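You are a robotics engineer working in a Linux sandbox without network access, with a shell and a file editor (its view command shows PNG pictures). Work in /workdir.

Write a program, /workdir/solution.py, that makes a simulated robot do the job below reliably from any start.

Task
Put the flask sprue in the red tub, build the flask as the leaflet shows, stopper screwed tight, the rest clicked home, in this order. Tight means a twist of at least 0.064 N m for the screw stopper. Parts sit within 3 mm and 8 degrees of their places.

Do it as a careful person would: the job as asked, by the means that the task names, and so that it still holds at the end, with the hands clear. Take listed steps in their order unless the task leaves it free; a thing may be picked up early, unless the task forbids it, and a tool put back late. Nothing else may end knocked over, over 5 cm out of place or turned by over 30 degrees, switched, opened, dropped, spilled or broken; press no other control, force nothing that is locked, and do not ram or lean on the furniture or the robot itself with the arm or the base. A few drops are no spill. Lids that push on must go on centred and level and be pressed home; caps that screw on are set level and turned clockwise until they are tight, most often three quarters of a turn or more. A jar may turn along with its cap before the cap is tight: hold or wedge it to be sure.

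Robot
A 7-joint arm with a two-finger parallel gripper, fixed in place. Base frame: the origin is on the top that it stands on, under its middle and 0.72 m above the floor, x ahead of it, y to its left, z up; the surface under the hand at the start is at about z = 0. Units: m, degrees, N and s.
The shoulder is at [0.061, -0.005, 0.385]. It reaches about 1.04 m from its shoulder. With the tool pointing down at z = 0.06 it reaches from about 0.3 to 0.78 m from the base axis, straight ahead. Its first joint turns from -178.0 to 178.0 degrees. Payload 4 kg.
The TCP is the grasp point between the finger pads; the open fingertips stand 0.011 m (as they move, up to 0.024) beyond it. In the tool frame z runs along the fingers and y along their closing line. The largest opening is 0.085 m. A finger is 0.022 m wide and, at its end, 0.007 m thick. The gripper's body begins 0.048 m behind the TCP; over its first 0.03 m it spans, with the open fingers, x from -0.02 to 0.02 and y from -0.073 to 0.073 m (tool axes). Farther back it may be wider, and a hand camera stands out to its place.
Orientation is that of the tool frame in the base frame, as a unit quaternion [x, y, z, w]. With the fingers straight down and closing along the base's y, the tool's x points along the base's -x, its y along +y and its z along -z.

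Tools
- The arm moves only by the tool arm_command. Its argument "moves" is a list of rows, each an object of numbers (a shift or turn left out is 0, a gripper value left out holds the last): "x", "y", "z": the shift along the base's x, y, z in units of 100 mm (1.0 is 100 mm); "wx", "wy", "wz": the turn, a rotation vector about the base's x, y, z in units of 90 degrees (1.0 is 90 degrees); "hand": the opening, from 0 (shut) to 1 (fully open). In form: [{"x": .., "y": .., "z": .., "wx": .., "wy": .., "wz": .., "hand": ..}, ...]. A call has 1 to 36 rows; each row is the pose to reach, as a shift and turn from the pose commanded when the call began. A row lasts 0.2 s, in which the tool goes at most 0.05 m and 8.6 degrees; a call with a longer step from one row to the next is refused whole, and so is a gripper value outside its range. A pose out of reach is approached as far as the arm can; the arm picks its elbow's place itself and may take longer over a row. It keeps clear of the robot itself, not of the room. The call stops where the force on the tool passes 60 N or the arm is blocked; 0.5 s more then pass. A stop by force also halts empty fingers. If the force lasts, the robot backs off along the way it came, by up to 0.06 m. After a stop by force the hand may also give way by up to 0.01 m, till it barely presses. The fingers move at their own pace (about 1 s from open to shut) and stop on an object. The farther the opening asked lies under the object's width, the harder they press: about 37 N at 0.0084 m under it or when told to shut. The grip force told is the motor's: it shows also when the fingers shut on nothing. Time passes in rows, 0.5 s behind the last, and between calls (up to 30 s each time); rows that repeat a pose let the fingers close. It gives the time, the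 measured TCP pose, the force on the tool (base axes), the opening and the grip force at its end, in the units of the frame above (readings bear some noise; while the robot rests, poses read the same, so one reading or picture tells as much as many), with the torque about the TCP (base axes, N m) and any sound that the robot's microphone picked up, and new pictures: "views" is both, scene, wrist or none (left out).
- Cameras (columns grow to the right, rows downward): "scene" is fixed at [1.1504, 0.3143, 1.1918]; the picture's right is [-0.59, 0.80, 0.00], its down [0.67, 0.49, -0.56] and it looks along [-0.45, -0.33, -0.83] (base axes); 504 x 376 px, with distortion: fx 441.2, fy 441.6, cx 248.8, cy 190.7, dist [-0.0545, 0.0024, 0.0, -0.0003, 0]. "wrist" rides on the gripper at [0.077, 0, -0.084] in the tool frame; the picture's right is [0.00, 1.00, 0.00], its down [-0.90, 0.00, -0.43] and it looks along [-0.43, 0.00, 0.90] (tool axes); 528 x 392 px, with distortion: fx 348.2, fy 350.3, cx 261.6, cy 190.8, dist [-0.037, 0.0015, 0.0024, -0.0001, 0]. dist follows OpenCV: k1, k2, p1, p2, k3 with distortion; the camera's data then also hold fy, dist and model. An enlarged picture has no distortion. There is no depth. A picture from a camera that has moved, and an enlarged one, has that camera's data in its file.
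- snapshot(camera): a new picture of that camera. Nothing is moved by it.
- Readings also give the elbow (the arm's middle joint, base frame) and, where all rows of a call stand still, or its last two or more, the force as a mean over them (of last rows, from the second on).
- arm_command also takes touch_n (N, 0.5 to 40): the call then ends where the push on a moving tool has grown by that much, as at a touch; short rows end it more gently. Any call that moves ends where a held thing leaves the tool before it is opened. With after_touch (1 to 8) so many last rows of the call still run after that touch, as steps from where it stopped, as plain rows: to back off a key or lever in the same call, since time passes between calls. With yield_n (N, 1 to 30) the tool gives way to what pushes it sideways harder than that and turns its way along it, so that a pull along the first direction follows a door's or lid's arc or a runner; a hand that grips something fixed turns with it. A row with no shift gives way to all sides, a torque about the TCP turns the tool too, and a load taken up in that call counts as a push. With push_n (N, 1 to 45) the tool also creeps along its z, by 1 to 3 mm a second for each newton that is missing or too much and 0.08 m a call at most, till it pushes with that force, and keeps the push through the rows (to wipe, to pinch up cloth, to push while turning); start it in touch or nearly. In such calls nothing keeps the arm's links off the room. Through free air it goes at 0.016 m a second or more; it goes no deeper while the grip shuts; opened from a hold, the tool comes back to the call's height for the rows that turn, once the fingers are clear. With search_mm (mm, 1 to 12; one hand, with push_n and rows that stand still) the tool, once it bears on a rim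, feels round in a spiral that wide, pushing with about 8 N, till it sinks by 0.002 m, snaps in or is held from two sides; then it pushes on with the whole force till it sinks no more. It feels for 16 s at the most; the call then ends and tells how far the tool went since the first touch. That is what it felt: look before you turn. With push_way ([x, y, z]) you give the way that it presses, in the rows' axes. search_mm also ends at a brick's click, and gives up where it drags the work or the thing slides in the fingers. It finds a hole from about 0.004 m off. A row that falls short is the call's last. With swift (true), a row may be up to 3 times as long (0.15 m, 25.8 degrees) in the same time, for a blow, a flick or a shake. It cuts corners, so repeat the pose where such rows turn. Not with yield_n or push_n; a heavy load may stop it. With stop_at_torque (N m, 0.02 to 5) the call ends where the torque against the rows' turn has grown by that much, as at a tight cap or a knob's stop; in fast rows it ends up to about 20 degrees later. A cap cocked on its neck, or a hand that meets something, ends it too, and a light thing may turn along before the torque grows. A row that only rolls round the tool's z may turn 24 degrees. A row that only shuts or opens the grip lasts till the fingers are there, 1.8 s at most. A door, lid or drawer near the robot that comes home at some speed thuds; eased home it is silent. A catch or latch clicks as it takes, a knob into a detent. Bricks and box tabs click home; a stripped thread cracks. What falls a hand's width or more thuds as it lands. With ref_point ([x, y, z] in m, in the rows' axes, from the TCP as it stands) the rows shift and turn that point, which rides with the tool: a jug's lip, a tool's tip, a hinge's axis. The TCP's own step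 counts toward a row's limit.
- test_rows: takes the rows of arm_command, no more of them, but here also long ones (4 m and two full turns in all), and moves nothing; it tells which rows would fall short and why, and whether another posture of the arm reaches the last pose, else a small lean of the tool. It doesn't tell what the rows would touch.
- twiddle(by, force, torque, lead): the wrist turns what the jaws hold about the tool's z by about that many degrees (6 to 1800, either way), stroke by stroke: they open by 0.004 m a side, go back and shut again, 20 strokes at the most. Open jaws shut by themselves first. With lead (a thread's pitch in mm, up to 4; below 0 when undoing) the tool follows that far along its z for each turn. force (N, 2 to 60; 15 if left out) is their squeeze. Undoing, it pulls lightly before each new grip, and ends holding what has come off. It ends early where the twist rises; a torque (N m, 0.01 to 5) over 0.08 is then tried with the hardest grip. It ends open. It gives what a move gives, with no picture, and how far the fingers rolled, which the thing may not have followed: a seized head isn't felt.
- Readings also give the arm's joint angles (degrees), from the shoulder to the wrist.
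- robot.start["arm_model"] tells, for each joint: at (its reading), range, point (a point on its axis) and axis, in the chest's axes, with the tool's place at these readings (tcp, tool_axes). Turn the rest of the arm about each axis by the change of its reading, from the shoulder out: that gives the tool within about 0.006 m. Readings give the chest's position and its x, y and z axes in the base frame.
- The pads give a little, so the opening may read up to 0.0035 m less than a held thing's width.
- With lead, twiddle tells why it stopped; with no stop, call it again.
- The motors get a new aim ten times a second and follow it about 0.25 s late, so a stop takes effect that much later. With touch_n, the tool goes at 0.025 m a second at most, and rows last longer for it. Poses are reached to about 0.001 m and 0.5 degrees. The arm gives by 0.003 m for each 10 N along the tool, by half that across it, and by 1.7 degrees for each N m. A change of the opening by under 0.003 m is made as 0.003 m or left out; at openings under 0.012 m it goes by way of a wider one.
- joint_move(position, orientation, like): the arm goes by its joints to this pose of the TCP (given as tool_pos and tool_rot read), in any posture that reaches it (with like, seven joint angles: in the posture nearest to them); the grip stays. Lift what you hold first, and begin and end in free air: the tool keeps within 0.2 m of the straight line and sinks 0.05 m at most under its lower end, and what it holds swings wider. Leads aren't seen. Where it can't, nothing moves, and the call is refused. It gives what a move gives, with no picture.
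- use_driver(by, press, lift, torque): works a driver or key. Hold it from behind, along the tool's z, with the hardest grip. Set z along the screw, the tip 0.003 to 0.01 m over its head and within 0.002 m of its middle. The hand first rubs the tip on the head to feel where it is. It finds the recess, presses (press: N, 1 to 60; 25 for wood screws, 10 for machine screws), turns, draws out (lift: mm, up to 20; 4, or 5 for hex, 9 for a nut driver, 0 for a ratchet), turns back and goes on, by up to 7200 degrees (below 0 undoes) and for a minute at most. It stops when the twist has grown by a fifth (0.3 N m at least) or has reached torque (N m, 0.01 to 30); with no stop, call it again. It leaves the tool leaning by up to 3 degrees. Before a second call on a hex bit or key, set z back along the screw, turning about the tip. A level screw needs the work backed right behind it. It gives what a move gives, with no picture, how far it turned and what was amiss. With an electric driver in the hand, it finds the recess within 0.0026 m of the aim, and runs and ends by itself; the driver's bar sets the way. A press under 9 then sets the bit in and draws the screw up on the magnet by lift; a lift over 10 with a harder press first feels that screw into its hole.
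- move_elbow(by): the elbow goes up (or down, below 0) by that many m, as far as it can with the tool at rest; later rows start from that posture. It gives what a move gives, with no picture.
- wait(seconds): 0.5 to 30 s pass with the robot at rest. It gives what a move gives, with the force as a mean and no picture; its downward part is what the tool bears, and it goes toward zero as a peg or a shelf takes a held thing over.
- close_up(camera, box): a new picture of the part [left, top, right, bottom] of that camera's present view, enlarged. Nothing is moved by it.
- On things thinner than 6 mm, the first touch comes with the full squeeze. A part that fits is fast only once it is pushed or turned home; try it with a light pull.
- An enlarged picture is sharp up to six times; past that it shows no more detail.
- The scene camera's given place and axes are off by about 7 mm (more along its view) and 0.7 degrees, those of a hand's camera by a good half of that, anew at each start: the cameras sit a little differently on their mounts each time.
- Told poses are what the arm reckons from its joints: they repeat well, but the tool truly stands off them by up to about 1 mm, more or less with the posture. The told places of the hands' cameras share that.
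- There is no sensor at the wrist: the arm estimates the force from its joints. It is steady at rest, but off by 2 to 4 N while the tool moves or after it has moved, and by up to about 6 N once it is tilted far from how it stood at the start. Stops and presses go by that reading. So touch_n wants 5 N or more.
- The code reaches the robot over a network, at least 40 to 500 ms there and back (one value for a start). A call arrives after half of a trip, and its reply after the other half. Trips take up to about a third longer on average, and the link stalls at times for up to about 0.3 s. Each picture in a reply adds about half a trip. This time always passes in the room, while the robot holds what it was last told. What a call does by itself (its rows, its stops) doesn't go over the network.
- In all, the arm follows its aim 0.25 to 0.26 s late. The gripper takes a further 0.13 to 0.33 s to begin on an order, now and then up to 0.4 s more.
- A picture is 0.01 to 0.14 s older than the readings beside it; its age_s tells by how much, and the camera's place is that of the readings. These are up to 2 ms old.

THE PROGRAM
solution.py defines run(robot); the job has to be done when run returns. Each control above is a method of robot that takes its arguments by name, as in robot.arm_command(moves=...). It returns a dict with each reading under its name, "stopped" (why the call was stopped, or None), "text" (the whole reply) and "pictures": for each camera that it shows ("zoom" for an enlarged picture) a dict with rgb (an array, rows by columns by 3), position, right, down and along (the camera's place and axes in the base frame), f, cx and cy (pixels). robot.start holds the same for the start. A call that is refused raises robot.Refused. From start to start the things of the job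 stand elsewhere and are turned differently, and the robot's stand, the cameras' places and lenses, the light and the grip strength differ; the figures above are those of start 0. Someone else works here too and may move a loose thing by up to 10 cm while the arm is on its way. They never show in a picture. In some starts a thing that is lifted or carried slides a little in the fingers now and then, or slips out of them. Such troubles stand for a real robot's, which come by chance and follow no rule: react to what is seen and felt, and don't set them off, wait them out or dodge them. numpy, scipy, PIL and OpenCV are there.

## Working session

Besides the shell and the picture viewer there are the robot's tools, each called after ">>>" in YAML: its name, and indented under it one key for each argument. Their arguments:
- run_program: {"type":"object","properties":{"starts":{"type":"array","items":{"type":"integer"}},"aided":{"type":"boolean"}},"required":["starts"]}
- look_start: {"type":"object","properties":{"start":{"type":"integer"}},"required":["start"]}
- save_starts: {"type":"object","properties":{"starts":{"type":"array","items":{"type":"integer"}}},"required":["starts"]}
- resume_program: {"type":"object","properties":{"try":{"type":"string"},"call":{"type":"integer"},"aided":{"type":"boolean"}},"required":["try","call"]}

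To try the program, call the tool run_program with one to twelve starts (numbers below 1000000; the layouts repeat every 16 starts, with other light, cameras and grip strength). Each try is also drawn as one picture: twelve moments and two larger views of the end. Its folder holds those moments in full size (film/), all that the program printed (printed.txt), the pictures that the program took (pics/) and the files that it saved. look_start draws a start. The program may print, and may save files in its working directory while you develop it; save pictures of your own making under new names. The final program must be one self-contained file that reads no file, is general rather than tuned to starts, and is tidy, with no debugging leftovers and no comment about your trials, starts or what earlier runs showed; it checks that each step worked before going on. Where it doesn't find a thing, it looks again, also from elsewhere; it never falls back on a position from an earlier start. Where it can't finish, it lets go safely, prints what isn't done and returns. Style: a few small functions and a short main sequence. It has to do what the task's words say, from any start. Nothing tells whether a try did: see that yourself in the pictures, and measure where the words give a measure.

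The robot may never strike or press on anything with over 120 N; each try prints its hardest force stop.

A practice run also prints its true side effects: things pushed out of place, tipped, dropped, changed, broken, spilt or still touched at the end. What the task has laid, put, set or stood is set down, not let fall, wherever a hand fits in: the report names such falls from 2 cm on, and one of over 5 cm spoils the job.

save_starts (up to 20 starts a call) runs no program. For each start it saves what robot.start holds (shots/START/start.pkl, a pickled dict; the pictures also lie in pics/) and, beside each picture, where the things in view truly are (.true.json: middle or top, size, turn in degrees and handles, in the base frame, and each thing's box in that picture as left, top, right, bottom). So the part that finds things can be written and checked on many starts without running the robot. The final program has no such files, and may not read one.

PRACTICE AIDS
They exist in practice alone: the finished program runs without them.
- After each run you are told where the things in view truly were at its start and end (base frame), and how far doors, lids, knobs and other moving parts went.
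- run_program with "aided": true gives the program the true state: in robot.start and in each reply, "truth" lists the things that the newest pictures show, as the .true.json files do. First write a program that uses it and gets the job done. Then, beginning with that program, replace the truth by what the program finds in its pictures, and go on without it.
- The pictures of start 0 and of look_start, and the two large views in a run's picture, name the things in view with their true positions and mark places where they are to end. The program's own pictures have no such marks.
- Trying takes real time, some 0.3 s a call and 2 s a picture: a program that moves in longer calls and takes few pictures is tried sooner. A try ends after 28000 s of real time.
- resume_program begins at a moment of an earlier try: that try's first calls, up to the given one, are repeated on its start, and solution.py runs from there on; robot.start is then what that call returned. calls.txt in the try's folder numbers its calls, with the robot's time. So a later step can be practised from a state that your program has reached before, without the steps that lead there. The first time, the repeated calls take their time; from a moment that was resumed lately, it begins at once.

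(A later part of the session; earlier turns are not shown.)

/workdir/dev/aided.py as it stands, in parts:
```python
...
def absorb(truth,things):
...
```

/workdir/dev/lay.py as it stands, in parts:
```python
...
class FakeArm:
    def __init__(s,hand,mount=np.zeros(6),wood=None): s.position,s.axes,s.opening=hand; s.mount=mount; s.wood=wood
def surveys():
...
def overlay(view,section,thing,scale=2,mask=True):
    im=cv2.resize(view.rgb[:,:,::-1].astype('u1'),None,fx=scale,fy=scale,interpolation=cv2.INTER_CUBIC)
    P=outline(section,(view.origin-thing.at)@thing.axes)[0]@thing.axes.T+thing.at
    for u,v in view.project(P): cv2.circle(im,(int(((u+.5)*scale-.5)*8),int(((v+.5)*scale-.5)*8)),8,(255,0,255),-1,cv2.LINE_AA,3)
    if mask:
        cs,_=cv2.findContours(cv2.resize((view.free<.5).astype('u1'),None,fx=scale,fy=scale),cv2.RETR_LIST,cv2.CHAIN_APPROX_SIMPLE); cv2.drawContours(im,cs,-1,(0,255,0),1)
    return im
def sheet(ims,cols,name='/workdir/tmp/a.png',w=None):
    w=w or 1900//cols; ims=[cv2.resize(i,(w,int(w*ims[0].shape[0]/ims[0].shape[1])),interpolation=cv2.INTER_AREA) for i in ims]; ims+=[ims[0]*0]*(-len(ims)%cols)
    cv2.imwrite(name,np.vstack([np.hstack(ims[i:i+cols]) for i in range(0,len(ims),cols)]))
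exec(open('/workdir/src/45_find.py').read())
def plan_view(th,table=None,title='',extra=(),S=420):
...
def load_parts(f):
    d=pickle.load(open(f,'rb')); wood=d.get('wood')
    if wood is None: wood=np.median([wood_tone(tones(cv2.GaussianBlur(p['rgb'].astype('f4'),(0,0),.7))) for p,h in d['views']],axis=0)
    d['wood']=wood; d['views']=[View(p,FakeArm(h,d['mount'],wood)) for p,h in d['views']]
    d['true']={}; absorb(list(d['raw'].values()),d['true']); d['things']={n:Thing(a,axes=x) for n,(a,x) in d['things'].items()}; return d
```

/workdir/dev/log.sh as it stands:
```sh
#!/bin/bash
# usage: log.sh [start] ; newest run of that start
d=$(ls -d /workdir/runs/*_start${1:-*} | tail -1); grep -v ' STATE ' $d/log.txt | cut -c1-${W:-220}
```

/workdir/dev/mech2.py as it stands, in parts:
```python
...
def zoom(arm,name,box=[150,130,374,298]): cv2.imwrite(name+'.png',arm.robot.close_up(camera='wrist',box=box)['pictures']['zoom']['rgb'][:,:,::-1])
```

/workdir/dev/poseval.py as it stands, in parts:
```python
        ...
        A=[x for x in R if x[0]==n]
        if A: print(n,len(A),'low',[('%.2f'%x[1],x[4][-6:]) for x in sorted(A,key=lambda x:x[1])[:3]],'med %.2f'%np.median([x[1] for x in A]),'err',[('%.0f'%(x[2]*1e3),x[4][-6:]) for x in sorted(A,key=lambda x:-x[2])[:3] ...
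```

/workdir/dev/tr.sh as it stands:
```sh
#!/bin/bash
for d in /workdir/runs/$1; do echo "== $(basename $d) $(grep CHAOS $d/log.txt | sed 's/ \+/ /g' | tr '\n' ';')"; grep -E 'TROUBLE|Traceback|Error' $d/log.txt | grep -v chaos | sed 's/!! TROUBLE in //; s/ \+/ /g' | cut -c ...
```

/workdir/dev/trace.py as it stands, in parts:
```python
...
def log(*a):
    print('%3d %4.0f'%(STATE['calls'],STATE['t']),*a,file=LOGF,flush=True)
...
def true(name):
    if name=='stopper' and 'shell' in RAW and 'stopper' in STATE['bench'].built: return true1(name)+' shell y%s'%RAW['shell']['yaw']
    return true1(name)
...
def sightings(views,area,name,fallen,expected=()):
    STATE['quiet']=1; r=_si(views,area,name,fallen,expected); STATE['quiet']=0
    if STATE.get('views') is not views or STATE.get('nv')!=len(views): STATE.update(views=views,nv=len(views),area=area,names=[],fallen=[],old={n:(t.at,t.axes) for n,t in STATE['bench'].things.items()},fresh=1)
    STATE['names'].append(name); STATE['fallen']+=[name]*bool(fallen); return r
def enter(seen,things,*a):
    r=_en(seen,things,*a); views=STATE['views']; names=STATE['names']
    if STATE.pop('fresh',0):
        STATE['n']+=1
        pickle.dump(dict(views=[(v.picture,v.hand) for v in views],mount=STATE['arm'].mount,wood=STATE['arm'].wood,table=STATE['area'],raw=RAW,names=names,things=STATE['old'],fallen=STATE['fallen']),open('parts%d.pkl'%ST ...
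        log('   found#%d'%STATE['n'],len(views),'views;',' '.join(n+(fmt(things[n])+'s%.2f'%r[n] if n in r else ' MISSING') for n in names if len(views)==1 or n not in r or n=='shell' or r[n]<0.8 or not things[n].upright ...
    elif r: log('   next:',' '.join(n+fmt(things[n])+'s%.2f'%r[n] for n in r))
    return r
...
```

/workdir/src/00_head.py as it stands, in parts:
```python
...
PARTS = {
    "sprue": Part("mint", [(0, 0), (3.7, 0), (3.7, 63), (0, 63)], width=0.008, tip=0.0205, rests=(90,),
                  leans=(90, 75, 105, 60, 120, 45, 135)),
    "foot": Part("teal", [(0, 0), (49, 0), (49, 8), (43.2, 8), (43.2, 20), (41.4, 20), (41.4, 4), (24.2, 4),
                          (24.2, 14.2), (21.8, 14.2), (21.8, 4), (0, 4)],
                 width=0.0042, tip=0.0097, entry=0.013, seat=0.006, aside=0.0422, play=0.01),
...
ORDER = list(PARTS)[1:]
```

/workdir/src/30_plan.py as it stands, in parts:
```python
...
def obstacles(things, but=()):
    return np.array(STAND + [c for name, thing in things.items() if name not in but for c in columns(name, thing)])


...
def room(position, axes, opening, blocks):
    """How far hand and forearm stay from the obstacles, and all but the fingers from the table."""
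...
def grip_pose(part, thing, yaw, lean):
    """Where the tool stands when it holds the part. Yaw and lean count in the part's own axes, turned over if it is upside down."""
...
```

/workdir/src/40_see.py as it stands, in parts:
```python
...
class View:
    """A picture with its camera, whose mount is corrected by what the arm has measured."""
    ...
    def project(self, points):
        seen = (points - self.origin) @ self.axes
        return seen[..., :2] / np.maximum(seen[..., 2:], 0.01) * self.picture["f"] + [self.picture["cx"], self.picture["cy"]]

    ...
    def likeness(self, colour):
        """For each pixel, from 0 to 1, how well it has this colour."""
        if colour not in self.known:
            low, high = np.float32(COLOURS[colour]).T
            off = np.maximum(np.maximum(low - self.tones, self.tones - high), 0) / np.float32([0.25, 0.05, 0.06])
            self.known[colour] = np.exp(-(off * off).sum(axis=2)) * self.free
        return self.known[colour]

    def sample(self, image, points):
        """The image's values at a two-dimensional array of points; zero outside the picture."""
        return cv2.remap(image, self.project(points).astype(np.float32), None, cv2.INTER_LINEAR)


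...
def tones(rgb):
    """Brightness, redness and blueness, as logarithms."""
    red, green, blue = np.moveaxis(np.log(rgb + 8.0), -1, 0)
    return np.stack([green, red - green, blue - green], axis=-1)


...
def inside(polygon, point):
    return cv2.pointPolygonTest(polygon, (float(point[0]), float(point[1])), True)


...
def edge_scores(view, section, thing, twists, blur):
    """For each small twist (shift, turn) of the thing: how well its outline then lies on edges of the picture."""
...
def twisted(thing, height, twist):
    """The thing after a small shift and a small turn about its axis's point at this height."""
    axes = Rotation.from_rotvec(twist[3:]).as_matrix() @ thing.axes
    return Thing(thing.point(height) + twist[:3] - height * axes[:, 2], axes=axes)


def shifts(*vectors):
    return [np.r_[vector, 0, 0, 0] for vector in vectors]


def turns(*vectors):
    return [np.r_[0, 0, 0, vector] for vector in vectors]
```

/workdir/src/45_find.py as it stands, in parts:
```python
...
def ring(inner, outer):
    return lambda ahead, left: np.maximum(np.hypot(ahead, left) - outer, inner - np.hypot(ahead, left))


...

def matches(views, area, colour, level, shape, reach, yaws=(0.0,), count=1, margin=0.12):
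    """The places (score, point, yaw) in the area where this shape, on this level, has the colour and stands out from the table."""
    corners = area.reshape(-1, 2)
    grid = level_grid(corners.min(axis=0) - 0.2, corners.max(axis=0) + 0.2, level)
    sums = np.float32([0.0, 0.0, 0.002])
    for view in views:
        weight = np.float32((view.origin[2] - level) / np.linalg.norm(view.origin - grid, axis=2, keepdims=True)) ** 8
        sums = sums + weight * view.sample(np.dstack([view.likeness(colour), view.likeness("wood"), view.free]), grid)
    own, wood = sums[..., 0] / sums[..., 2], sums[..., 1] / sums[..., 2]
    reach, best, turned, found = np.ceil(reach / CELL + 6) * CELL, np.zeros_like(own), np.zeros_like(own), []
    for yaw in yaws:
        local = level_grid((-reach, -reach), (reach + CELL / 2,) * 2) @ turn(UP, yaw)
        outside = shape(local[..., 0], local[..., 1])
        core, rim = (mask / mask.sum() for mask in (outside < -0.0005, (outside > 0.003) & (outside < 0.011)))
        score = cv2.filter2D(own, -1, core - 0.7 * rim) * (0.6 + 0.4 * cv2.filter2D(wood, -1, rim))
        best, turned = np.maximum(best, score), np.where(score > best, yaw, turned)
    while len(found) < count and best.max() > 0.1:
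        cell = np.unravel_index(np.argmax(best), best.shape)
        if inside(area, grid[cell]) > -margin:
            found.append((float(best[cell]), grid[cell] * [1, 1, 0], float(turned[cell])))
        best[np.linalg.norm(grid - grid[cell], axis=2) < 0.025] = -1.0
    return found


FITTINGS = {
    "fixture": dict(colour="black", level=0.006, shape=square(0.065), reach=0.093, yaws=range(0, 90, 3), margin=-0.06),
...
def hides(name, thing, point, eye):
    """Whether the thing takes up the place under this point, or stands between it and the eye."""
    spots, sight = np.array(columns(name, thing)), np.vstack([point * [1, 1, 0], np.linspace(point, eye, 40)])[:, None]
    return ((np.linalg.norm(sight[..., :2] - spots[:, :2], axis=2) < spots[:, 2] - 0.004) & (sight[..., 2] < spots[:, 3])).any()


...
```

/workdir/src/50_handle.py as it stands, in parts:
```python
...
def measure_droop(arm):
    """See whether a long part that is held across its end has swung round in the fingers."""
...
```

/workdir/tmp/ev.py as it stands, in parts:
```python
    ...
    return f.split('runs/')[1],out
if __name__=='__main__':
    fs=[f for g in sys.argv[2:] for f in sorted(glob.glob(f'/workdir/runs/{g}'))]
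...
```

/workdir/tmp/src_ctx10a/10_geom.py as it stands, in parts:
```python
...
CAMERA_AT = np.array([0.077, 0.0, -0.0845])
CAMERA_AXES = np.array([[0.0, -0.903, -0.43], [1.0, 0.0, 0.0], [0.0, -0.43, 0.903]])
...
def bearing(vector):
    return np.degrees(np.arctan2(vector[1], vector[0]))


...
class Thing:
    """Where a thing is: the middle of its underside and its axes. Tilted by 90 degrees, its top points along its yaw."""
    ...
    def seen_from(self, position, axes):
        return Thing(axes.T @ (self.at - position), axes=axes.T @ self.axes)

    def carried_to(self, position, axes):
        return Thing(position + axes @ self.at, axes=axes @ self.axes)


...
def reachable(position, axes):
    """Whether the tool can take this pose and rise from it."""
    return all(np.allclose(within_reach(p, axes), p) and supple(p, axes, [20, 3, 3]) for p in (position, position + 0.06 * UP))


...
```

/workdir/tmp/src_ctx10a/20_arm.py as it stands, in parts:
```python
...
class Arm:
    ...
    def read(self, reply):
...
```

```bash
cd /workdir; rm -rf tmp/src_066; cp -r src tmp/src_066; dev/tr.sh '066_*'; W=190 dev/log.sh 102 | sed -n '/add_part foot/,$p' | head -50
```

```text
== 066_start100 
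145 278 locate : the foot is not where it was w14.9 sq0
263 486 stage : the hand cannot get at the spring w85.2 sq0
666 1290 locate : the spring is not where it was w26.9 sq0
== 066_start101 
== 066_start102 
128 236 set_on : the arm was stopped on its way: the held thing left the tool; the commanded pose is now the m
283 525 measure_part : the foot is not on the flask w85.3 sq0
== 066_start103 
468 986 pick_up : the stopper is not held w37.1 sq0
== 066_start104 
417 733 locate : the gasket is not where it was w17.7 sq0
== 066_start105 
272 505 set_on : the arm was stopped on its way: stopped in row 1: the held thing left the tool; the commanded
== 066_start106 
 72 138 stage : the hand cannot get at the shell w85.3 sq0
134 284 put_down : the arm was stopped on its way: stopped in row 5: the held thing left the tool; the command
319 677 set_on : the arm was stopped on its way: the held thing left the tool; the commanded pose is now the m
== 066_start107 
234 409 locate : the collar is not where it was w20.8 sq0
== 066_start108 
 71 133 look_for : the button is not where it was w85.3 sq0
207 370 stage : the hand cannot get at the button w84.8 sq0
== 066_start109 
== 066_start110 
284 468 pick_up : the liner is not held w29.1 sq0
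527 915 locate : the stopper is not where it was w56.0 sq0
== 066_start111 
113  207 add_part foot
113  207 pick_up foot 255 0
119  220       fit#4 foot moved (-0.2 0.9 0.0) sharp 0.24
119  220    locate foot (795.5 13.3 0.0)y0 -> (795.2 14.3 0.0)y0 |   
123  224       fit#5 foot moved (-0.2 -0.0 0.0) sharp 0.23
123  224    locate foot (795.2 14.3 0.0)y0 -> (795.0 14.2 0.0)y0 |   
128  236       joi  (601.5 -174.4 225.6) F [-0.8, 0.0, -2.4] w0.0 heard: thud stopped: the held thing left the tool; the commanded pose is now the measured one
128  236 !! TROUBLE in set_on : the arm was stopped on its way: the held thing left the tool; the commanded pose is now the measured one w0.0 sq28
128  236 recover
130  239 survey
181  306    found#4 10 views; foot MISSING strainer(998.0 -170.4 0.0)y0s0.77 shell(415.2 -193.8 0.0)y61s0.78
181  306    find_handle [, , , ] (415.2 -193.8 0.0)y61 -> [153.1, 2.679] |   
186  335    found#5 1 views; strainer(998.5 -170.6 0.0)y0s1.17
187  335    found#6 1 views; strainer(998.2 -170.7 0.0)y0s1.59
187  335    look_for strainer -> None | (998.2 -170.7 0.0)y0  
206  363    found#7 14 views; foot MISSING shell(415.7 -195.5 0.0)y61s0.76
206  363    find_handle [, , , ] (415.7 -195.5 0.0)y61 -> [151.8, 3.83] |   
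223  405    found#8 18 views; foot MISSING shell(415.6 -195.5 0.0)y61s0.79 inner cup(440.5 6.4 30.0)y119t180.0s1.19
223  405    find_handle [, , , ] (415.6 -195.5 0.0)y61 -> [152, 4.824] |   
227  441    found#9 1 views; button(495.0 -55.8 0.0)y0s1.56
228  441    found#10 1 views; button(495.3 -55.8 0.0)y0s2.07
228  441    look_for button -> None | (495.3 -55.8 0.0)y0  
232  446    found#11 1 views; gasket(555.6 16.7 0.0)y0s1.45
233  446    found#12 1 views; gasket(555.8 16.4 0.0)y0s1.88
233  446    look_for gasket -> None | (555.8 16.4 0.0)y0  
237  452    found#13 1 views; inner cup(440.8 5.5 0.0)y61s1.48
238  452    found#14 1 views; inner cup(440.4 5.3 0.0)y61s1.89
238  452    look_for inner cup -> None | (440.4 5.3 0.0)y61  
242  460    found#15 1 views; spring(554.1 -231.1 0.0)y0s1.45
243  460    found#16 1 views; spring(554.3 -231.0 0.0)y0s1.76
243  460    look_for spring -> None | (554.3 -231.0 0.0)y0  
247  468    found#17 1 views; collar(981.8 -30.7 0.0)y0s1.47
248  468    found#18 1 views; collar(982.5 -31.1 0.0)y0s1.86
248  468    look_for collar -> None | (982.5 -31.1 0.0)y0  
252  474    found#19 1 views; cushion(742.8 -241.8 0.0)y0s1.55
253  474    found#20 1 views; cushion(742.8 -242.2 0.0)y0s2.01
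253  474    look_for cushion -> None | (742.8 -242.2 0.0)y0  
258  482    found#21 1 views; stopper(304.4 -42.2 0.0)y0s1.38
259  482    found#22 1 views; stopper(304.0 -42.2 0.0)y0s1.62
259  482    look_for stopper -> None | (304.0 -42.2 0.0)y0  
263  487    found#23 1 views; cup(207.3 -55.2 0.0)y0s1.52
264  487    found#24 1 views; cup(206.9 -55.5 0.0)y0s1.85
264  487    look_for cup -> None | (206.9 -55.5 0.0)y0  
269  497    found#25 1 views; strainer(998.6 -170.3 0.0)y61s1.18
270  497    found#26 1 views; strainer(998.3 -170.8 0.0)y0s1.60
270  497    look_for strainer -> None | (998.3 -170.8 0.0)y0  
274  503    found#27 1 views; liner(753.5 -135.7 0.0)y0s1.36
275  503    found#28 1 views; liner(753.5 -135.8 0.0)y0s1.52
275  503    look_for liner -> None | (753.5 -135.8 0.0)y0  
275  503 add_part foot
```

View /workdir/runs/066_start102/film.png

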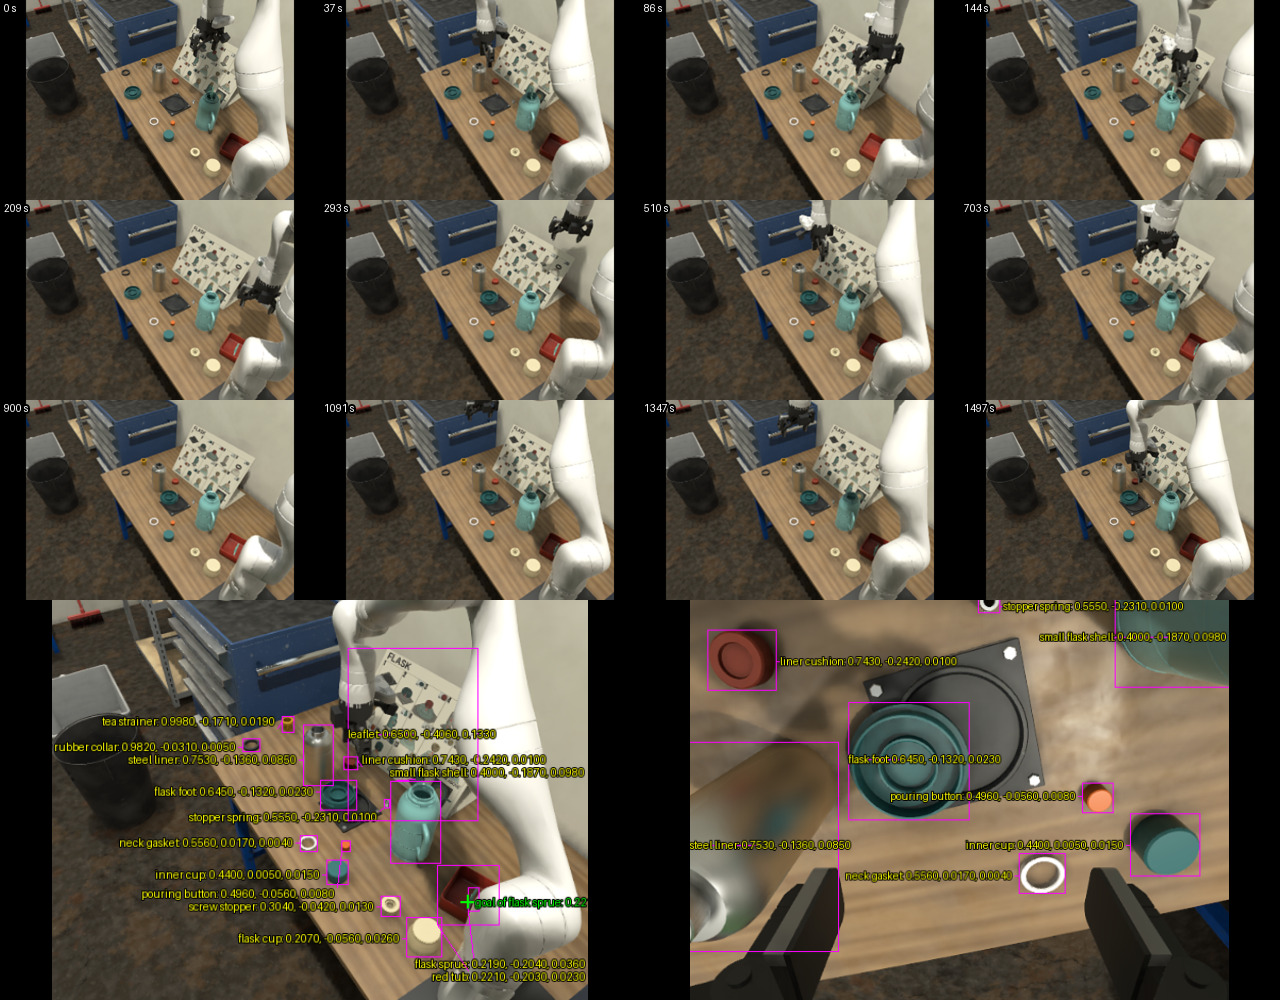

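```bash
cd /workdir; F='grep -E (found#|next:|TROUBLE|look_for|stage|pick_up|add_part|put_down|left.the|survey)'; W=200 dev/log.sh 100 | $F | awk '$1>=255 && $1<=345' | head -24; echo; W=200 dev/log.sh 106 | $F | awk '$1<=330' | head -40; echo;  W=200 dev/log.sh 108 | $F | awk '($1<=72)||($1>=200 && $1<=275)' | head -30
```

```text
263  486 stage spring
263  486 !! TROUBLE in stage : the hand cannot get at the spring w85.2 sq0
265  489 survey
317  564    found#9 10 views; shell(369.7 -188.7 0.0)y61s0.84 spring(1045.3 205.6 0.0)y0s0.76
322  590    found#10 1 views; spring(928.3 205.6 0.0)y0s0.90
323  590    found#11 1 views; spring(926.0 204.2 0.0)y0s0.91
323  590    look_for spring -> None | (926.0 204.2 0.0)y0  
323  590 add_part liner
323  590 stage liner
323  590 pick_up liner 345 20
345  625    found#12 1 views; liner(703.9 -9.8 0.0)y61s1.02

  2    4 survey
 72  138    found#1 10 views; shell(392.5 -86.8 48.0)y-86t90.0s1.13
 72  138 stage shell
 72  138 !! TROUBLE in stage : the hand cannot get at the shell w85.3 sq0
 74  162 survey
123  242    found#2 10 views; shell(392.2 -87.0 48.0)y-86t90.0s1.08
123  242 stage shell
123  242 pick_up shell -61 90
134  284       arm  (404.9 -285.1 225.3) F [2.1, -3.1, -1.8] w40.0 stopped in row 5: the held thing left the tool; the commanded pose is now the measured one
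134  284 !! TROUBLE in put_down : the arm was stopped on its way: stopped in row 5: the held thing left the tool; the commanded pose is now the measured one w40.0 sq0
136  286 survey
186  368    found#3 10 views; shell(327.9 -108.6 48.0)y-104t90.0s1.15
186  368 stage shell
186  368 pick_up shell -61 80
212  445    found#4 1 views; shell(381.0 -153.8 0.0)y61s0.90
213  445    found#5 1 views; shell(382.3 -153.9 0.0)y61s0.86
213  445    look_for shell -> None | (382.3 -153.9 0.0)y61  
213  445    put_down (405.0 -130.0 0.0)y-75 -> None | (382.3 -153.9 0.0)y61  
251  530 add_part foot
251  530 pick_up foot 345 0
281  591 add_part cushion
281  591 stage cushion
281  591 pick_up cushion 330 40
306  655    found#6 1 views; cushion(705.4 -40.1 0.0)y45s1.42
307  655    found#7 1 views; cushion(704.8 -40.5 0.0)y61s1.74
307  655    look_for cushion -> None | (704.8 -40.5 0.0)y61  
307  655    put_down (705.0 -40.0 0.0)y45 -> None | (704.8 -40.5 0.0)y61  
307  655 pick_up cushion 300 0
319  677       joi  (660.9 -95.4 78.5) F [1.9, -2.0, -0.3] w35.6 stopped: the held thing left the tool; the commanded pose is now the measured one
319  677 !! TROUBLE in set_on : the arm was stopped on its way: the held thing left the tool; the commanded pose is now the measured one w35.6 sq0
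321  680 survey

  2    4 survey
 66   95    found#1 10 views; foot(282.8 604.7 0.0)y0s0.72 shell(216.5 262.2 48.0)y61t90.0s1.12 button(409.7 1016.9 0.0)y0s0.74
 71  133    found#2 1 views; button MISSING
 71  133 !! TROUBLE in look_for : the button is not where it was w85.3 sq0
207  370 stage button
207  370 !! TROUBLE in stage : the hand cannot get at the button w84.8 sq0
209  373 survey
259  432    found#7 10 views; shell(291.9 310.3 0.0)y61s0.82
259  432 add_part liner
259  432 stage liner
259  432 pick_up liner 60 10
```

```bash
cd /workdir; cat > tmp/q.py <<'E'
exec(open('/workdir/dev/lay.py').read())
ims=[]
for f,n,p in (('066_start100/parts1','spring',(.323,-.16,.01)),('066_start108/parts1','button',(.1,.476,.008))):
    d=load_parts('runs/'+f+'.pkl'); p=np.array(p); print(f,d['table'].reshape(-1,2).round(2).tolist(),inside(d['table'],p))
    for s,_,t,e in sightings(d['views'],d['table'],n,False): print('  ',round(s,2),t.at.round(3),round(inside(d['table'],t.at),3))
    vs=sorted([v for v in d['views'] if v.sample(v.free,p[None,None])[0,0]>.5],key=lambda v:np.linalg.norm(v.origin-p))
    print(len(vs),[(v.origin-p).round(2).tolist() for v in vs])
    for v in (vs*4)[:4]:
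        u,w=v.project(p).astype(int); im=np.pad(v.rgb[:,:,::-1].astype('u1'),((60,60),(80,80),(0,0))); ims.append(cv2.resize(im[w:w+120,u:u+160],None,fx=3,fy=3))
sheet(ims,4,w=400)
d=load_parts('runs/066_start106/parts1.pkl'); th=dict(d['things']); enter([x for n in d['names'] for x in sightings(d['views'],d['table'],n,n=='shell')],th)
for l in (70,75,80,85,90,95,100):
    t=th['shell']; o=[]
    for s in (1,-1):
        p,a=grip_pose(PARTS['shell'],t,bearing(-t.axes[2])+180*(s<0),s*l); o+=[reachable(p,a),{n:round(float(room(p,a,.0655,obstacles({n:x})))*1e3,1) for n,x in th.items() if n!='shell' and room(p,a,.0655,obstacles({n:x}))<.01}]
    print(l,*o)
E
python tmp/q.py
```

```text
066_start100/parts1 [[1.0499999523162842, -0.5299999713897705], [1.0499999523162842, 0.10999999940395355], [-0.14000000059604645, 0.10000000149011612], [-0.14000000059604645, -0.5299999713897705]] 0.2647457571813218
   1.28 [ 0.324 -0.16   0.   ] 0.265
   0.79 [0.992 0.102 0.   ] 0.003
   0.75 [1.038 0.159 0.   ] -0.054
7 [[0.06, -0.03, 0.5], [0.14, 0.08, 0.51], [-0.02, -0.17, 0.51], [0.07, -0.14, 0.52], [-0.18, -0.2, 0.5], [0.18, -0.16, 0.52], [0.28, 0.1, 0.52]]
066_start108/parts1 [[0.9900000095367432, 0.5099999904632568], [0.5299999713897705, 0.9700000286102295], [-0.3100000023841858, 0.11999999731779099], [0.15000000596046448, -0.33000001311302185]] 0.044397256052622076
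   0.74 [0.41  1.017 0.   ] -0.117
   0.52 [0.484 0.519 0.   ] 0.286
   0.46 [0.483 0.518 0.   ] 0.287
5 [[0.14, -0.06, 0.51], [0.13, 0.05, 0.52], [0.26, -0.26, 0.49], [0.35, -0.25, 0.51], [0.41, -0.15, 0.52]]
70 True {'leaflet': -10.3} True {'leaflet': -10.3}
75 True {'leaflet': -7.9} True {'leaflet': -7.4}
80 True {'leaflet': -4.1} True {'leaflet': -4.1}
85 True {'leaflet': -0.5} True {'leaflet': -0.5}
90 True {'leaflet': 1.4} True {'leaflet': 1.4}
95 True {'leaflet': 1.7} True {'leaflet': 1.7}
100 True {'leaflet': 2.1} True {'leaflet': 2.1}
```

View /workdir/tmp/a.png

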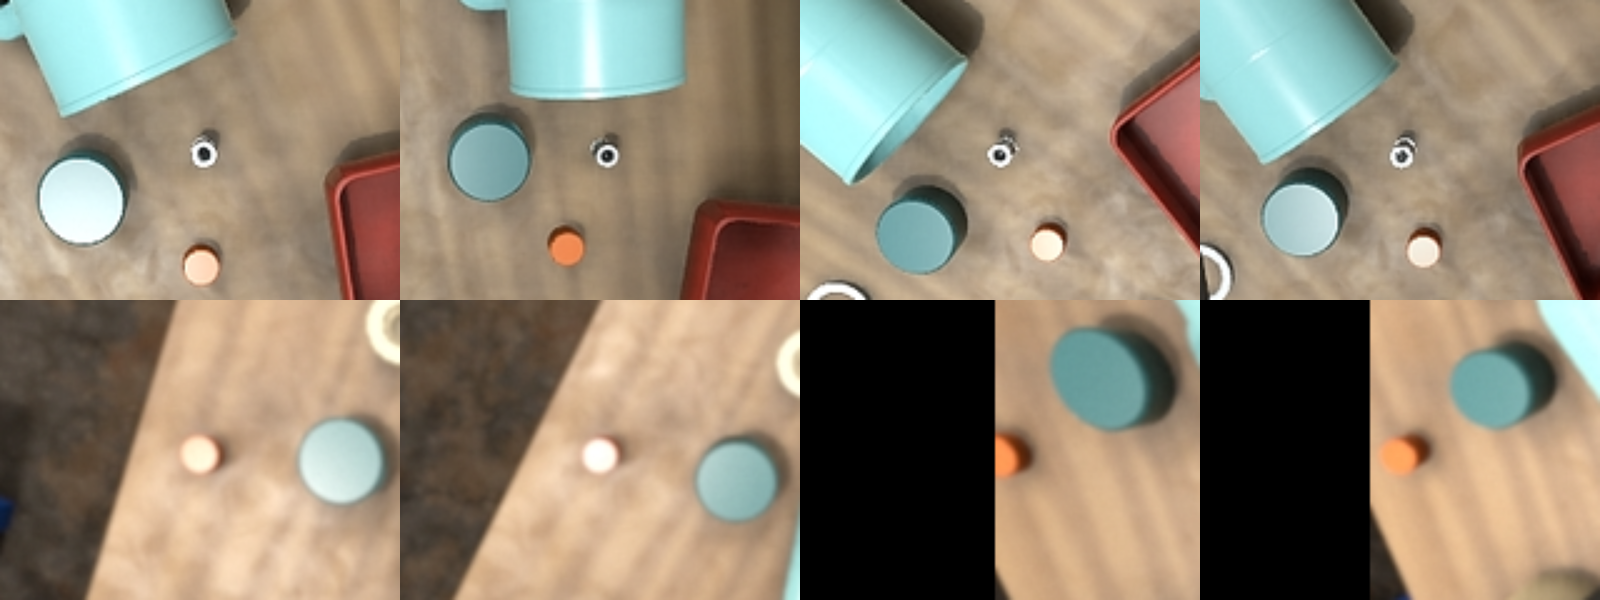

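```bash
cd /workdir; for s in 100 101 103 104 105 106 108 110 111; do W=150 dev/log.sh $s | grep -E -A8 'pick_up shell -?[0-9]+ -?(75|80|85|90)$' | grep -E 'pick_up|droop' | tr '\n' ' ' | sed 's/ \+/ /g'; W=150 dev/log.sh $s | grep -E 'put_down' | grep -v TROUBLE| head -1| sed 's/ \+/ /g'; done; python - <<'E'
import json,glob
for f in sorted(glob.glob('/workdir/shots/10/pics/*.true.json'))[:1]:
    j=json.load(open(f)); j=j if isinstance(j,list) else j['things']
    print([t for t in j if t['name']=='leaflet'])
E
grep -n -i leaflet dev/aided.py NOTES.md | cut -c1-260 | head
```

```text
 75 137 pick_up shell -61 80 89 168 measure_droop -> None | (405.3 -174.7 34.9)y-75 w50.9 sq28 101 189 put_down (405.0 -175.0 0.0)y-75 -> None | (368.9 -186.3 0.0)y61 
 92 162 pick_up shell -61 80 108 192 measure_droop -> None | (539.5 -131.3 35.2)y90 w50.8 sq42 120 212 put_down (540.0 -130.0 0.0)y90 -> None | (547.8 -127.3 0.0)y61 
 65 113 pick_up shell 119 -80 85 172 measure_droop -> None | (405.5 -160.4 34.9)y-75 w50.7 sq37  96 189 put_down (405.0 -160.0 0.0)y-75 -> None | (392.8 -167.4 0.0)y61 
 70 102 pick_up shell -61 80 86 158 measure_droop -> None | (389.9 -114.8 34.7)y-75 w50.8 sq38  98 179 put_down (390.0 -115.0 0.0)y-75 -> None | (371.3 -123.2 0.0)y61 
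 77 147 pick_up shell -61 80 94 180 measure_droop -> None | (150.0 -415.7 34.7)y-60 w50.4 sq37 107 203 put_down (150.0 -415.0 0.0)y-60 -> None | (139.6 -426.0 0.0)y61 
123 242 pick_up shell -61 90 186 368 pick_up shell -61 80 201 421 measure_droop -> None | (406.0 -131.4 35.8)y-75 w50.4 sq37 213 445 put_down (405.0 -130.0 0.0)y-75 -> None | (382.3 -153.9 0.0)y61 
 80 149 pick_up shell -61 80 95 176 measure_droop -> None | (286.6 320.2 35.9)y15 w50.8 sq42 106 195 put_down (285.0 320.0 0.0)y15 -> None | (289.4 311.8 0.0)y61 
 93 156 pick_up shell -61 80 109 183 measure_droop -> None | (405.3 230.6 35.6)y0 w50.9 sq31 119 200 put_down (405.0 230.0 0.0)y0 -> None | (410.1 221.4 0.0)y61 
 75 125 pick_up shell 119 -90 90 147 measure_droop -> None | (419.2 -145.4 35.9)y105t6.2 w50.8 sq29 100 160 put_down (405.0 -160.0 0.0)y105 -> None | (404.1 -160.5 0.0)y61 
[{'name': 'leaflet', 'centre': [0.673, -0.38, 0.133], 'size': [0.42, 0.193, 0.265], 'yaw': 179.0, 'tilt': 0, 'foot_top_z': [0.0, 0.265], 'box': [43, 75, 216, 235]}]
dev/aided.py:1:NAMES={'flask foot':'foot','liner cushion':'cushion','steel liner':'liner','rubber collar':'collar','tea strainer':'strainer','small flask shell':'shell','neck gasket':'gasket','screw stopper':'stopper','stopper spring':'spring','pouring button'
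dev/aided.py:7:        elif n=='leaflet': things[n]=Thing(c*[1,1,0]+0.097*heading(t['yaw']-90),t['yaw']-90)
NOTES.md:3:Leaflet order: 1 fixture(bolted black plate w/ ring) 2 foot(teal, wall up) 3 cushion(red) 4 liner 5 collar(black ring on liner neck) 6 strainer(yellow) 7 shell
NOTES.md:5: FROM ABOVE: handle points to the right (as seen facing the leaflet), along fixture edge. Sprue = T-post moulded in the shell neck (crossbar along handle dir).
NOTES.md:48:[ctx7] travel went on with NEGATIVE clearance (joint interpolation vertical->level tool swings out through leaflet, layout 9). Plan: wrist joints linear, j1/j2/j4 solved for a level chord; refuse if blocked. Layout 12 tub is beside the stand's plat
```

```bash
cd /workdir; cat runs/066_start100/pics/$(ls runs/066_start100/pics | grep json | sed -n 20p); cat > tmp/dr.py <<'E'
exec(open('/workdir/dev/lay.py').read())
import re
def droop_views(run):
    L=open(f'runs/{run}/log.txt').read()
    mount=np.array([float(x) for x in re.search(r'calibrated.*\(([^)]*)\)\n',L).group(1).split()])/1e3
    ms=re.findall(r'pick_up shell (-?\d+) (-?\d+)\n(?:(?!pick_up).*\n)*?.*measure_droop.*\|\s+\(([^)]*)\).*\n(?:.*\n)*?.*put_down \(([^)]*)\).*\| \(([^)]*)\)',L)
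    pics=[]
    for f in sorted(glob.glob(f'runs/{run}/pics/*zoom.json')):
        j=json.load(open(f)); pos=np.array(j['position']); A=np.column_stack([j[k] for k in('right','down','along')]); ax=A@CAMERA_AXES.T
        if abs(ax[2,2])<0.35 and pos[2]<0.36:
            p={k:np.array(v) if isinstance(v,list) else v for k,v in j.items()}; p['rgb']=cv2.imread(f[:-4]+'png')[:,:,::-1]
            U,_,V=np.linalg.svd(ax); ax=U@V; pics.append((p,(pos-ax@CAMERA_AT,ax,0.0508)))
    for m,(p,hand) in zip(ms,pics):
        at,plan,got=(np.array([float(x) for x in s.split()])/1e3 for s in m[2:])
        lying=Thing([0,0,.048],0,90,61.0); lean=int(m[1]); pose=grip_pose(PARTS['shell'],lying,bearing(-lying.axes[2])+180*(lean<0),lean)
        hold=lying.seen_from(*pose)
        yield View(p,FakeArm(hand,mount)),hand,hold,lean,(got-at)@hand[1][:,2],(got-at)@hand[1][:,1]
if __name__=='__main__':
  ims=[]; part=PARTS['shell']
  for run in sorted(glob.glob('runs/066_*')):
    for v,hand,hold,lean,dz,dy in droop_views(run[5:]):
        slides=np.array(shifts(*(hand[1]@[x,0,z] for x,z in itertools.product(np.linspace(-.004,.004,5),repeat=2))))
        sg=np.sign(lean); H=lambda by:twisted(hold,part.tip+.004,*turns([0,np.radians(by*sg),0])).carried_to(*hand[:2])
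        print(run[-3:],lean,'true %.0f deg (dy %.0f)'%(np.degrees(dz/.19),dy*1e3),'model dz@10 %.0f'%((H(10).at-H(0).at)@hand[1][:,2]*1e3),' '.join('%.0f'%(100*edge_scores(v,part.section,H(by),slides,2.0).max()) for by in range(-9,22,3)))
        ims.append(overlay(v,part.section,H(0),mask=False))
  sheet(ims[:6],3)
E
python tmp/dr.py
```

```text
{"position": [0.6636, -0.1934, 0.1899], "right": [-0.1171, -0.9931, -0.0017], "down": [-0.813, 0.0949, 0.5743], "along": [-0.5702, 0.0686, -0.8186], "f": 498.1, "cx": 261.1, "cy": 178.7, "age_s": 0.051}100 80 true 12 deg (dy 17) model dz@10 32 60 60 61 61 62 64 63 66 64 67 63
101 80 true 5 deg (dy 0) model dz@10 32 59 60 63 64 63 63 64 63 62 65 62
103 -80 true 6 deg (dy -4) model dz@10 32 39 42 55 67 69 70 64 58 52 46 44
104 80 true 8 deg (dy 7) model dz@10 32 58 58 59 60 62 61 61 61 60 61 62
105 80 true 6 deg (dy 3) model dz@10 32 57 56 58 59 60 61 60 58 58 60 58
106 90 true 12 deg (dy 0) model dz@10 33 54 55 55 55 56 57 58 59 59 59 59
108 80 true 4 deg (dy 4) model dz@10 32 57 58 58 58 59 59 59 58 61 56 56
110 80 true 5 deg (dy 1) model dz@10 32 57 58 60 62 62 61 59 59 57 57 56
111 -90 true -6 deg (dy -1) model dz@10 33 44 46 45 61 68 70 68 57 49 43 45
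```

View /workdir/tmp/a.png

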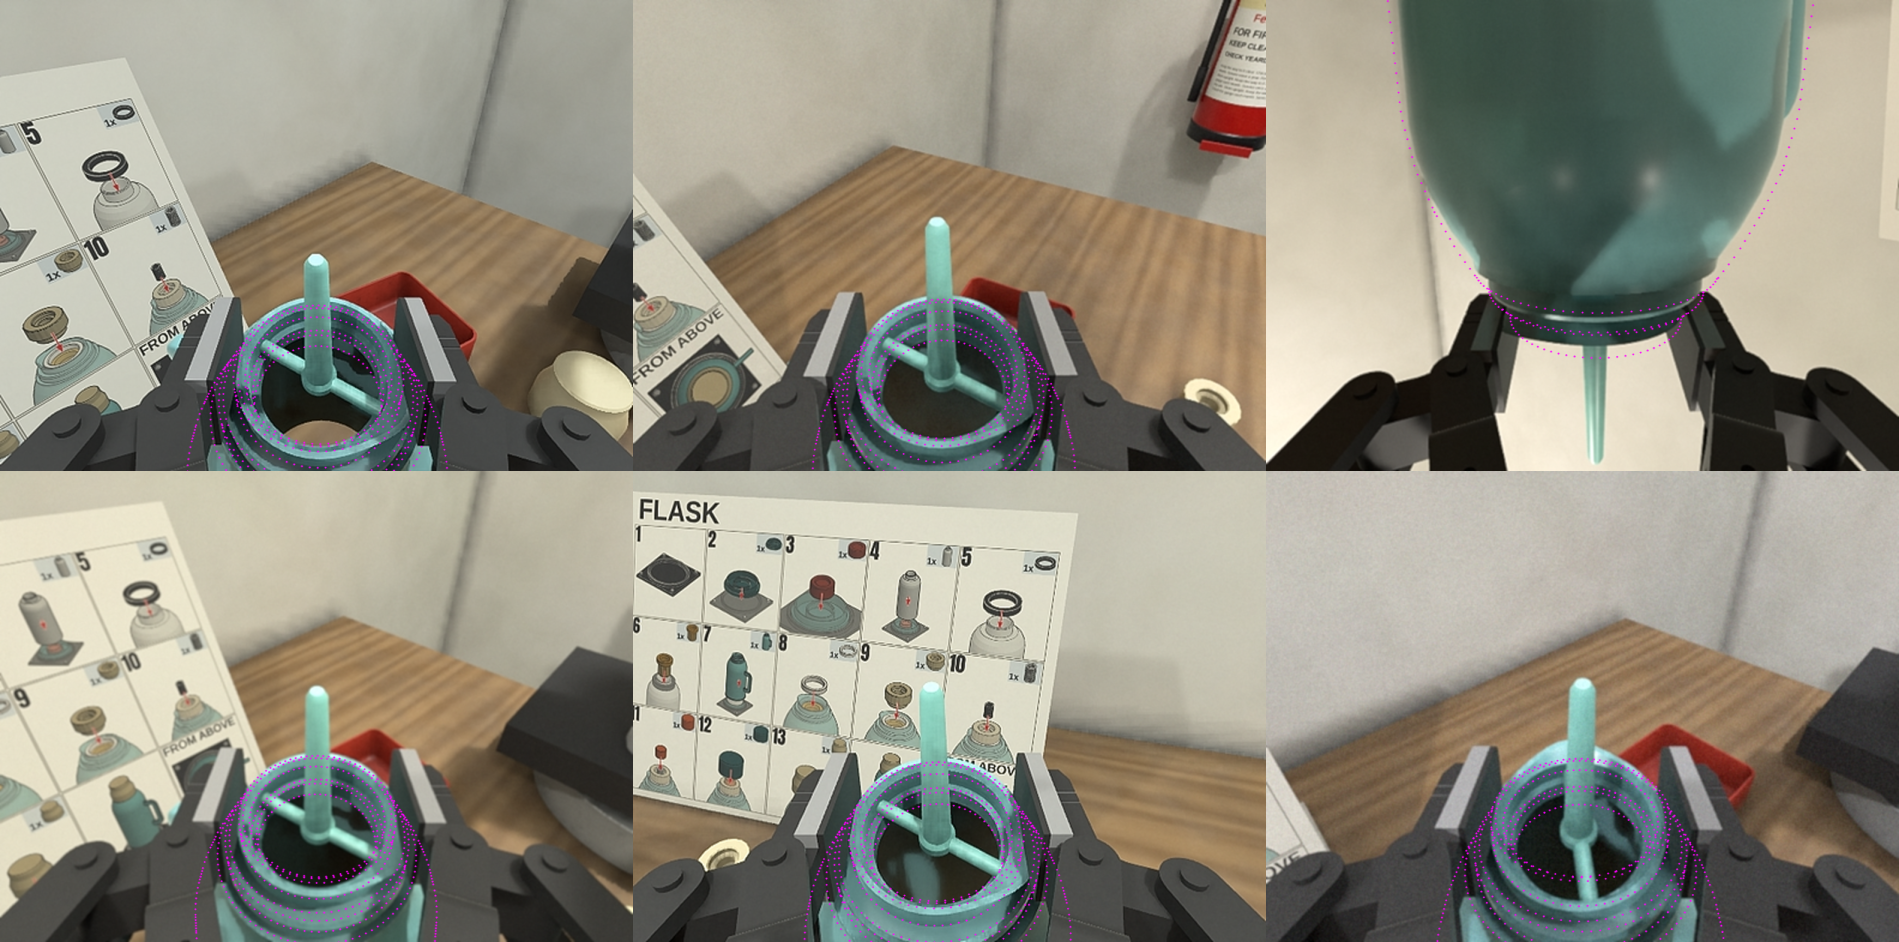

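```bash
cd /workdir; cat > tmp/gl.py <<'E'
exec(open('/workdir/dev/lay.py').read())
from multiprocessing import Pool
cv2.setNumThreads(1)
TR={}
for k in range(16):
    TR[k]={}
    for f in sorted(glob.glob('/workdir/runs/0[456]*_start*/parts1.pkl')):
        if int(f.split('start')[1].split('/')[0])%16==k and len(TR[k])<14:
            raw=pickle.load(open(f,'rb')).get('raw',{}); t={}; absorb(list(raw.values()),t); TR[k]={**t,**TR[k]}
src=open('/workdir/src/45_find.py').read(); src=src[src.index('def matches'):src.index('FITTINGS')]
def variant(a,b):
    g=dict(globals()); assert a in src; exec(src.replace(a,b),g); return g['matches']
V={'now':matches,'pow3':variant('** 8','** 3'),
   'glare':variant('np.dstack([view.likeness(colour), view.likeness("wood"), view.free])','np.dstack([view.likeness(colour), view.likeness("wood"), view.free])*np.float32(np.where((view.tones[...,:1]>0.2)&(view.likeness(colour)[...,None]<.5),0.1,1))')}
def one(f):
    k=int(f.split('start')[1].split('/')[0])
    if k>=1000 and 0: return
    try: d=load_parts(f)
    except Exception: return
    tr=TR[k%16]; vs=d['views']; o={'k':k}
    if len(vs)<10 or 'leaflet' not in d['things']: return
    o['in']=min(inside(d['table'],tr[n].at) for n in ORDER if n in tr)
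    if 'leaflet' in tr: e=(d['things']['leaflet'].at-tr['leaflet'].at)@tr['leaflet'].axes; o['leaf']=e[:2]
    for n in ('button','cushion','inner cup','strainer'):
        p=PARTS[n]; w=p.section[p.section[:,0]>.8*p.radius]; outer,level=w[np.argmax(w[:,1])]
        for vn,m in V.items():
            M=m(vs,d['table'],p.colour,level,ring(-1,outer),outer,count=5,margin=0.02)
            o[n,vn]=(max([s for s,a,_ in M if np.linalg.norm(a-tr[n].at)<.012],default=0),max([s for s,a,_ in M if np.linalg.norm(a-tr[n].at)>.02 and not any(hides(x,t,a,a) for x,t in {**tr,**d['things']}.items() if x not in(n,'sprue'))],default=0))
    return o
if __name__=='__main__':
    R=[r for r in Pool(2).imap(one,sorted(glob.glob('/workdir/runs/0[56]*_start*/parts1.pkl'))) if r]
    print(len(R),'inside',sorted((round(r['in'],3),r['k']) for r in R)[:8])
    L=np.array([r['leaf'] for r in R if 'leaf' in r])*1e3; print('leaflet err ahead',np.percentile(L[:,0],[0,5,50,95,100]).round(),'along',np.percentile(L[:,1],[0,5,50,95,100]).round())
    for n in ('button','cushion','inner cup','strainer'):
        for vn in V:
            A=np.array([r[n,vn] for r in R]); print(n,vn,'true low',np.sort(A[:,0])[:7].round(2),'med %.2f'%np.median(A[:,0]),'false',np.sort(A[:,1])[-4:].round(2))
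E
time timeout 570 python tmp/gl.py
```

```text
58 inside [(-0.05, 88), (-0.021, 79), (-0.003, 83), (-0.001, 19), (0.0, 67), (0.001, 3), (0.002, 67), (0.022, 110)]
leaflet err ahead [-1. -1.  1.  3.  4.] along [-6. -4. -1.  2. 72.]
button now true low [0.   0.   0.   0.27 0.33 0.34 0.34] med 0.62 false [0.34 0.54 0.54 0.66]
button pow3 true low [0.   0.   0.   0.38 0.38 0.39 0.41] med 0.64 false [0.33 0.52 0.53 0.65]
button glare true low [0.   0.   0.   0.56 0.58 0.65 0.68] med 0.84 false [0.34 0.55 0.55 0.78]
cushion now true low [0.   0.   0.   0.   0.72 0.74 0.77] med 0.91 false [0.44 0.91 0.91 0.91]
cushion pow3 true low [0.   0.   0.   0.   0.63 0.67 0.67] med 0.90 false [0.42 0.89 0.89 0.9 ]
cushion glare true low [0.   0.   0.   0.   0.72 0.77 0.77] med 0.91 false [0.44 0.91 0.91 0.91]
inner cup now true low [0.   0.   0.   0.5  0.51 0.55 0.59] med 0.78 false [0.38 0.74 0.76 0.86]
inner cup pow3 true low [0.   0.   0.   0.55 0.57 0.58 0.62] med 0.78 false [0.37 0.69 0.73 0.82]
inner cup glare true low [0.   0.   0.   0.68 0.71 0.74 0.74] med 0.82 false [0.38 0.74 0.76 0.86]
strainer now true low [0.   0.   0.   0.   0.   0.13 0.15] med 0.66 false [0.41 0.44 0.44 0.65]
strainer pow3 true low [0.   0.   0.   0.   0.   0.13 0.15] med 0.63 false [0.4  0.44 0.44 0.63]
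strainer glare true low [0.   0.   0.   0.   0.   0.13 0.15] med 0.70 false [0.45 0.46 0.48 0.66]
real	4m28.369s
user	6m30.618s
sys	0m20.466s
```

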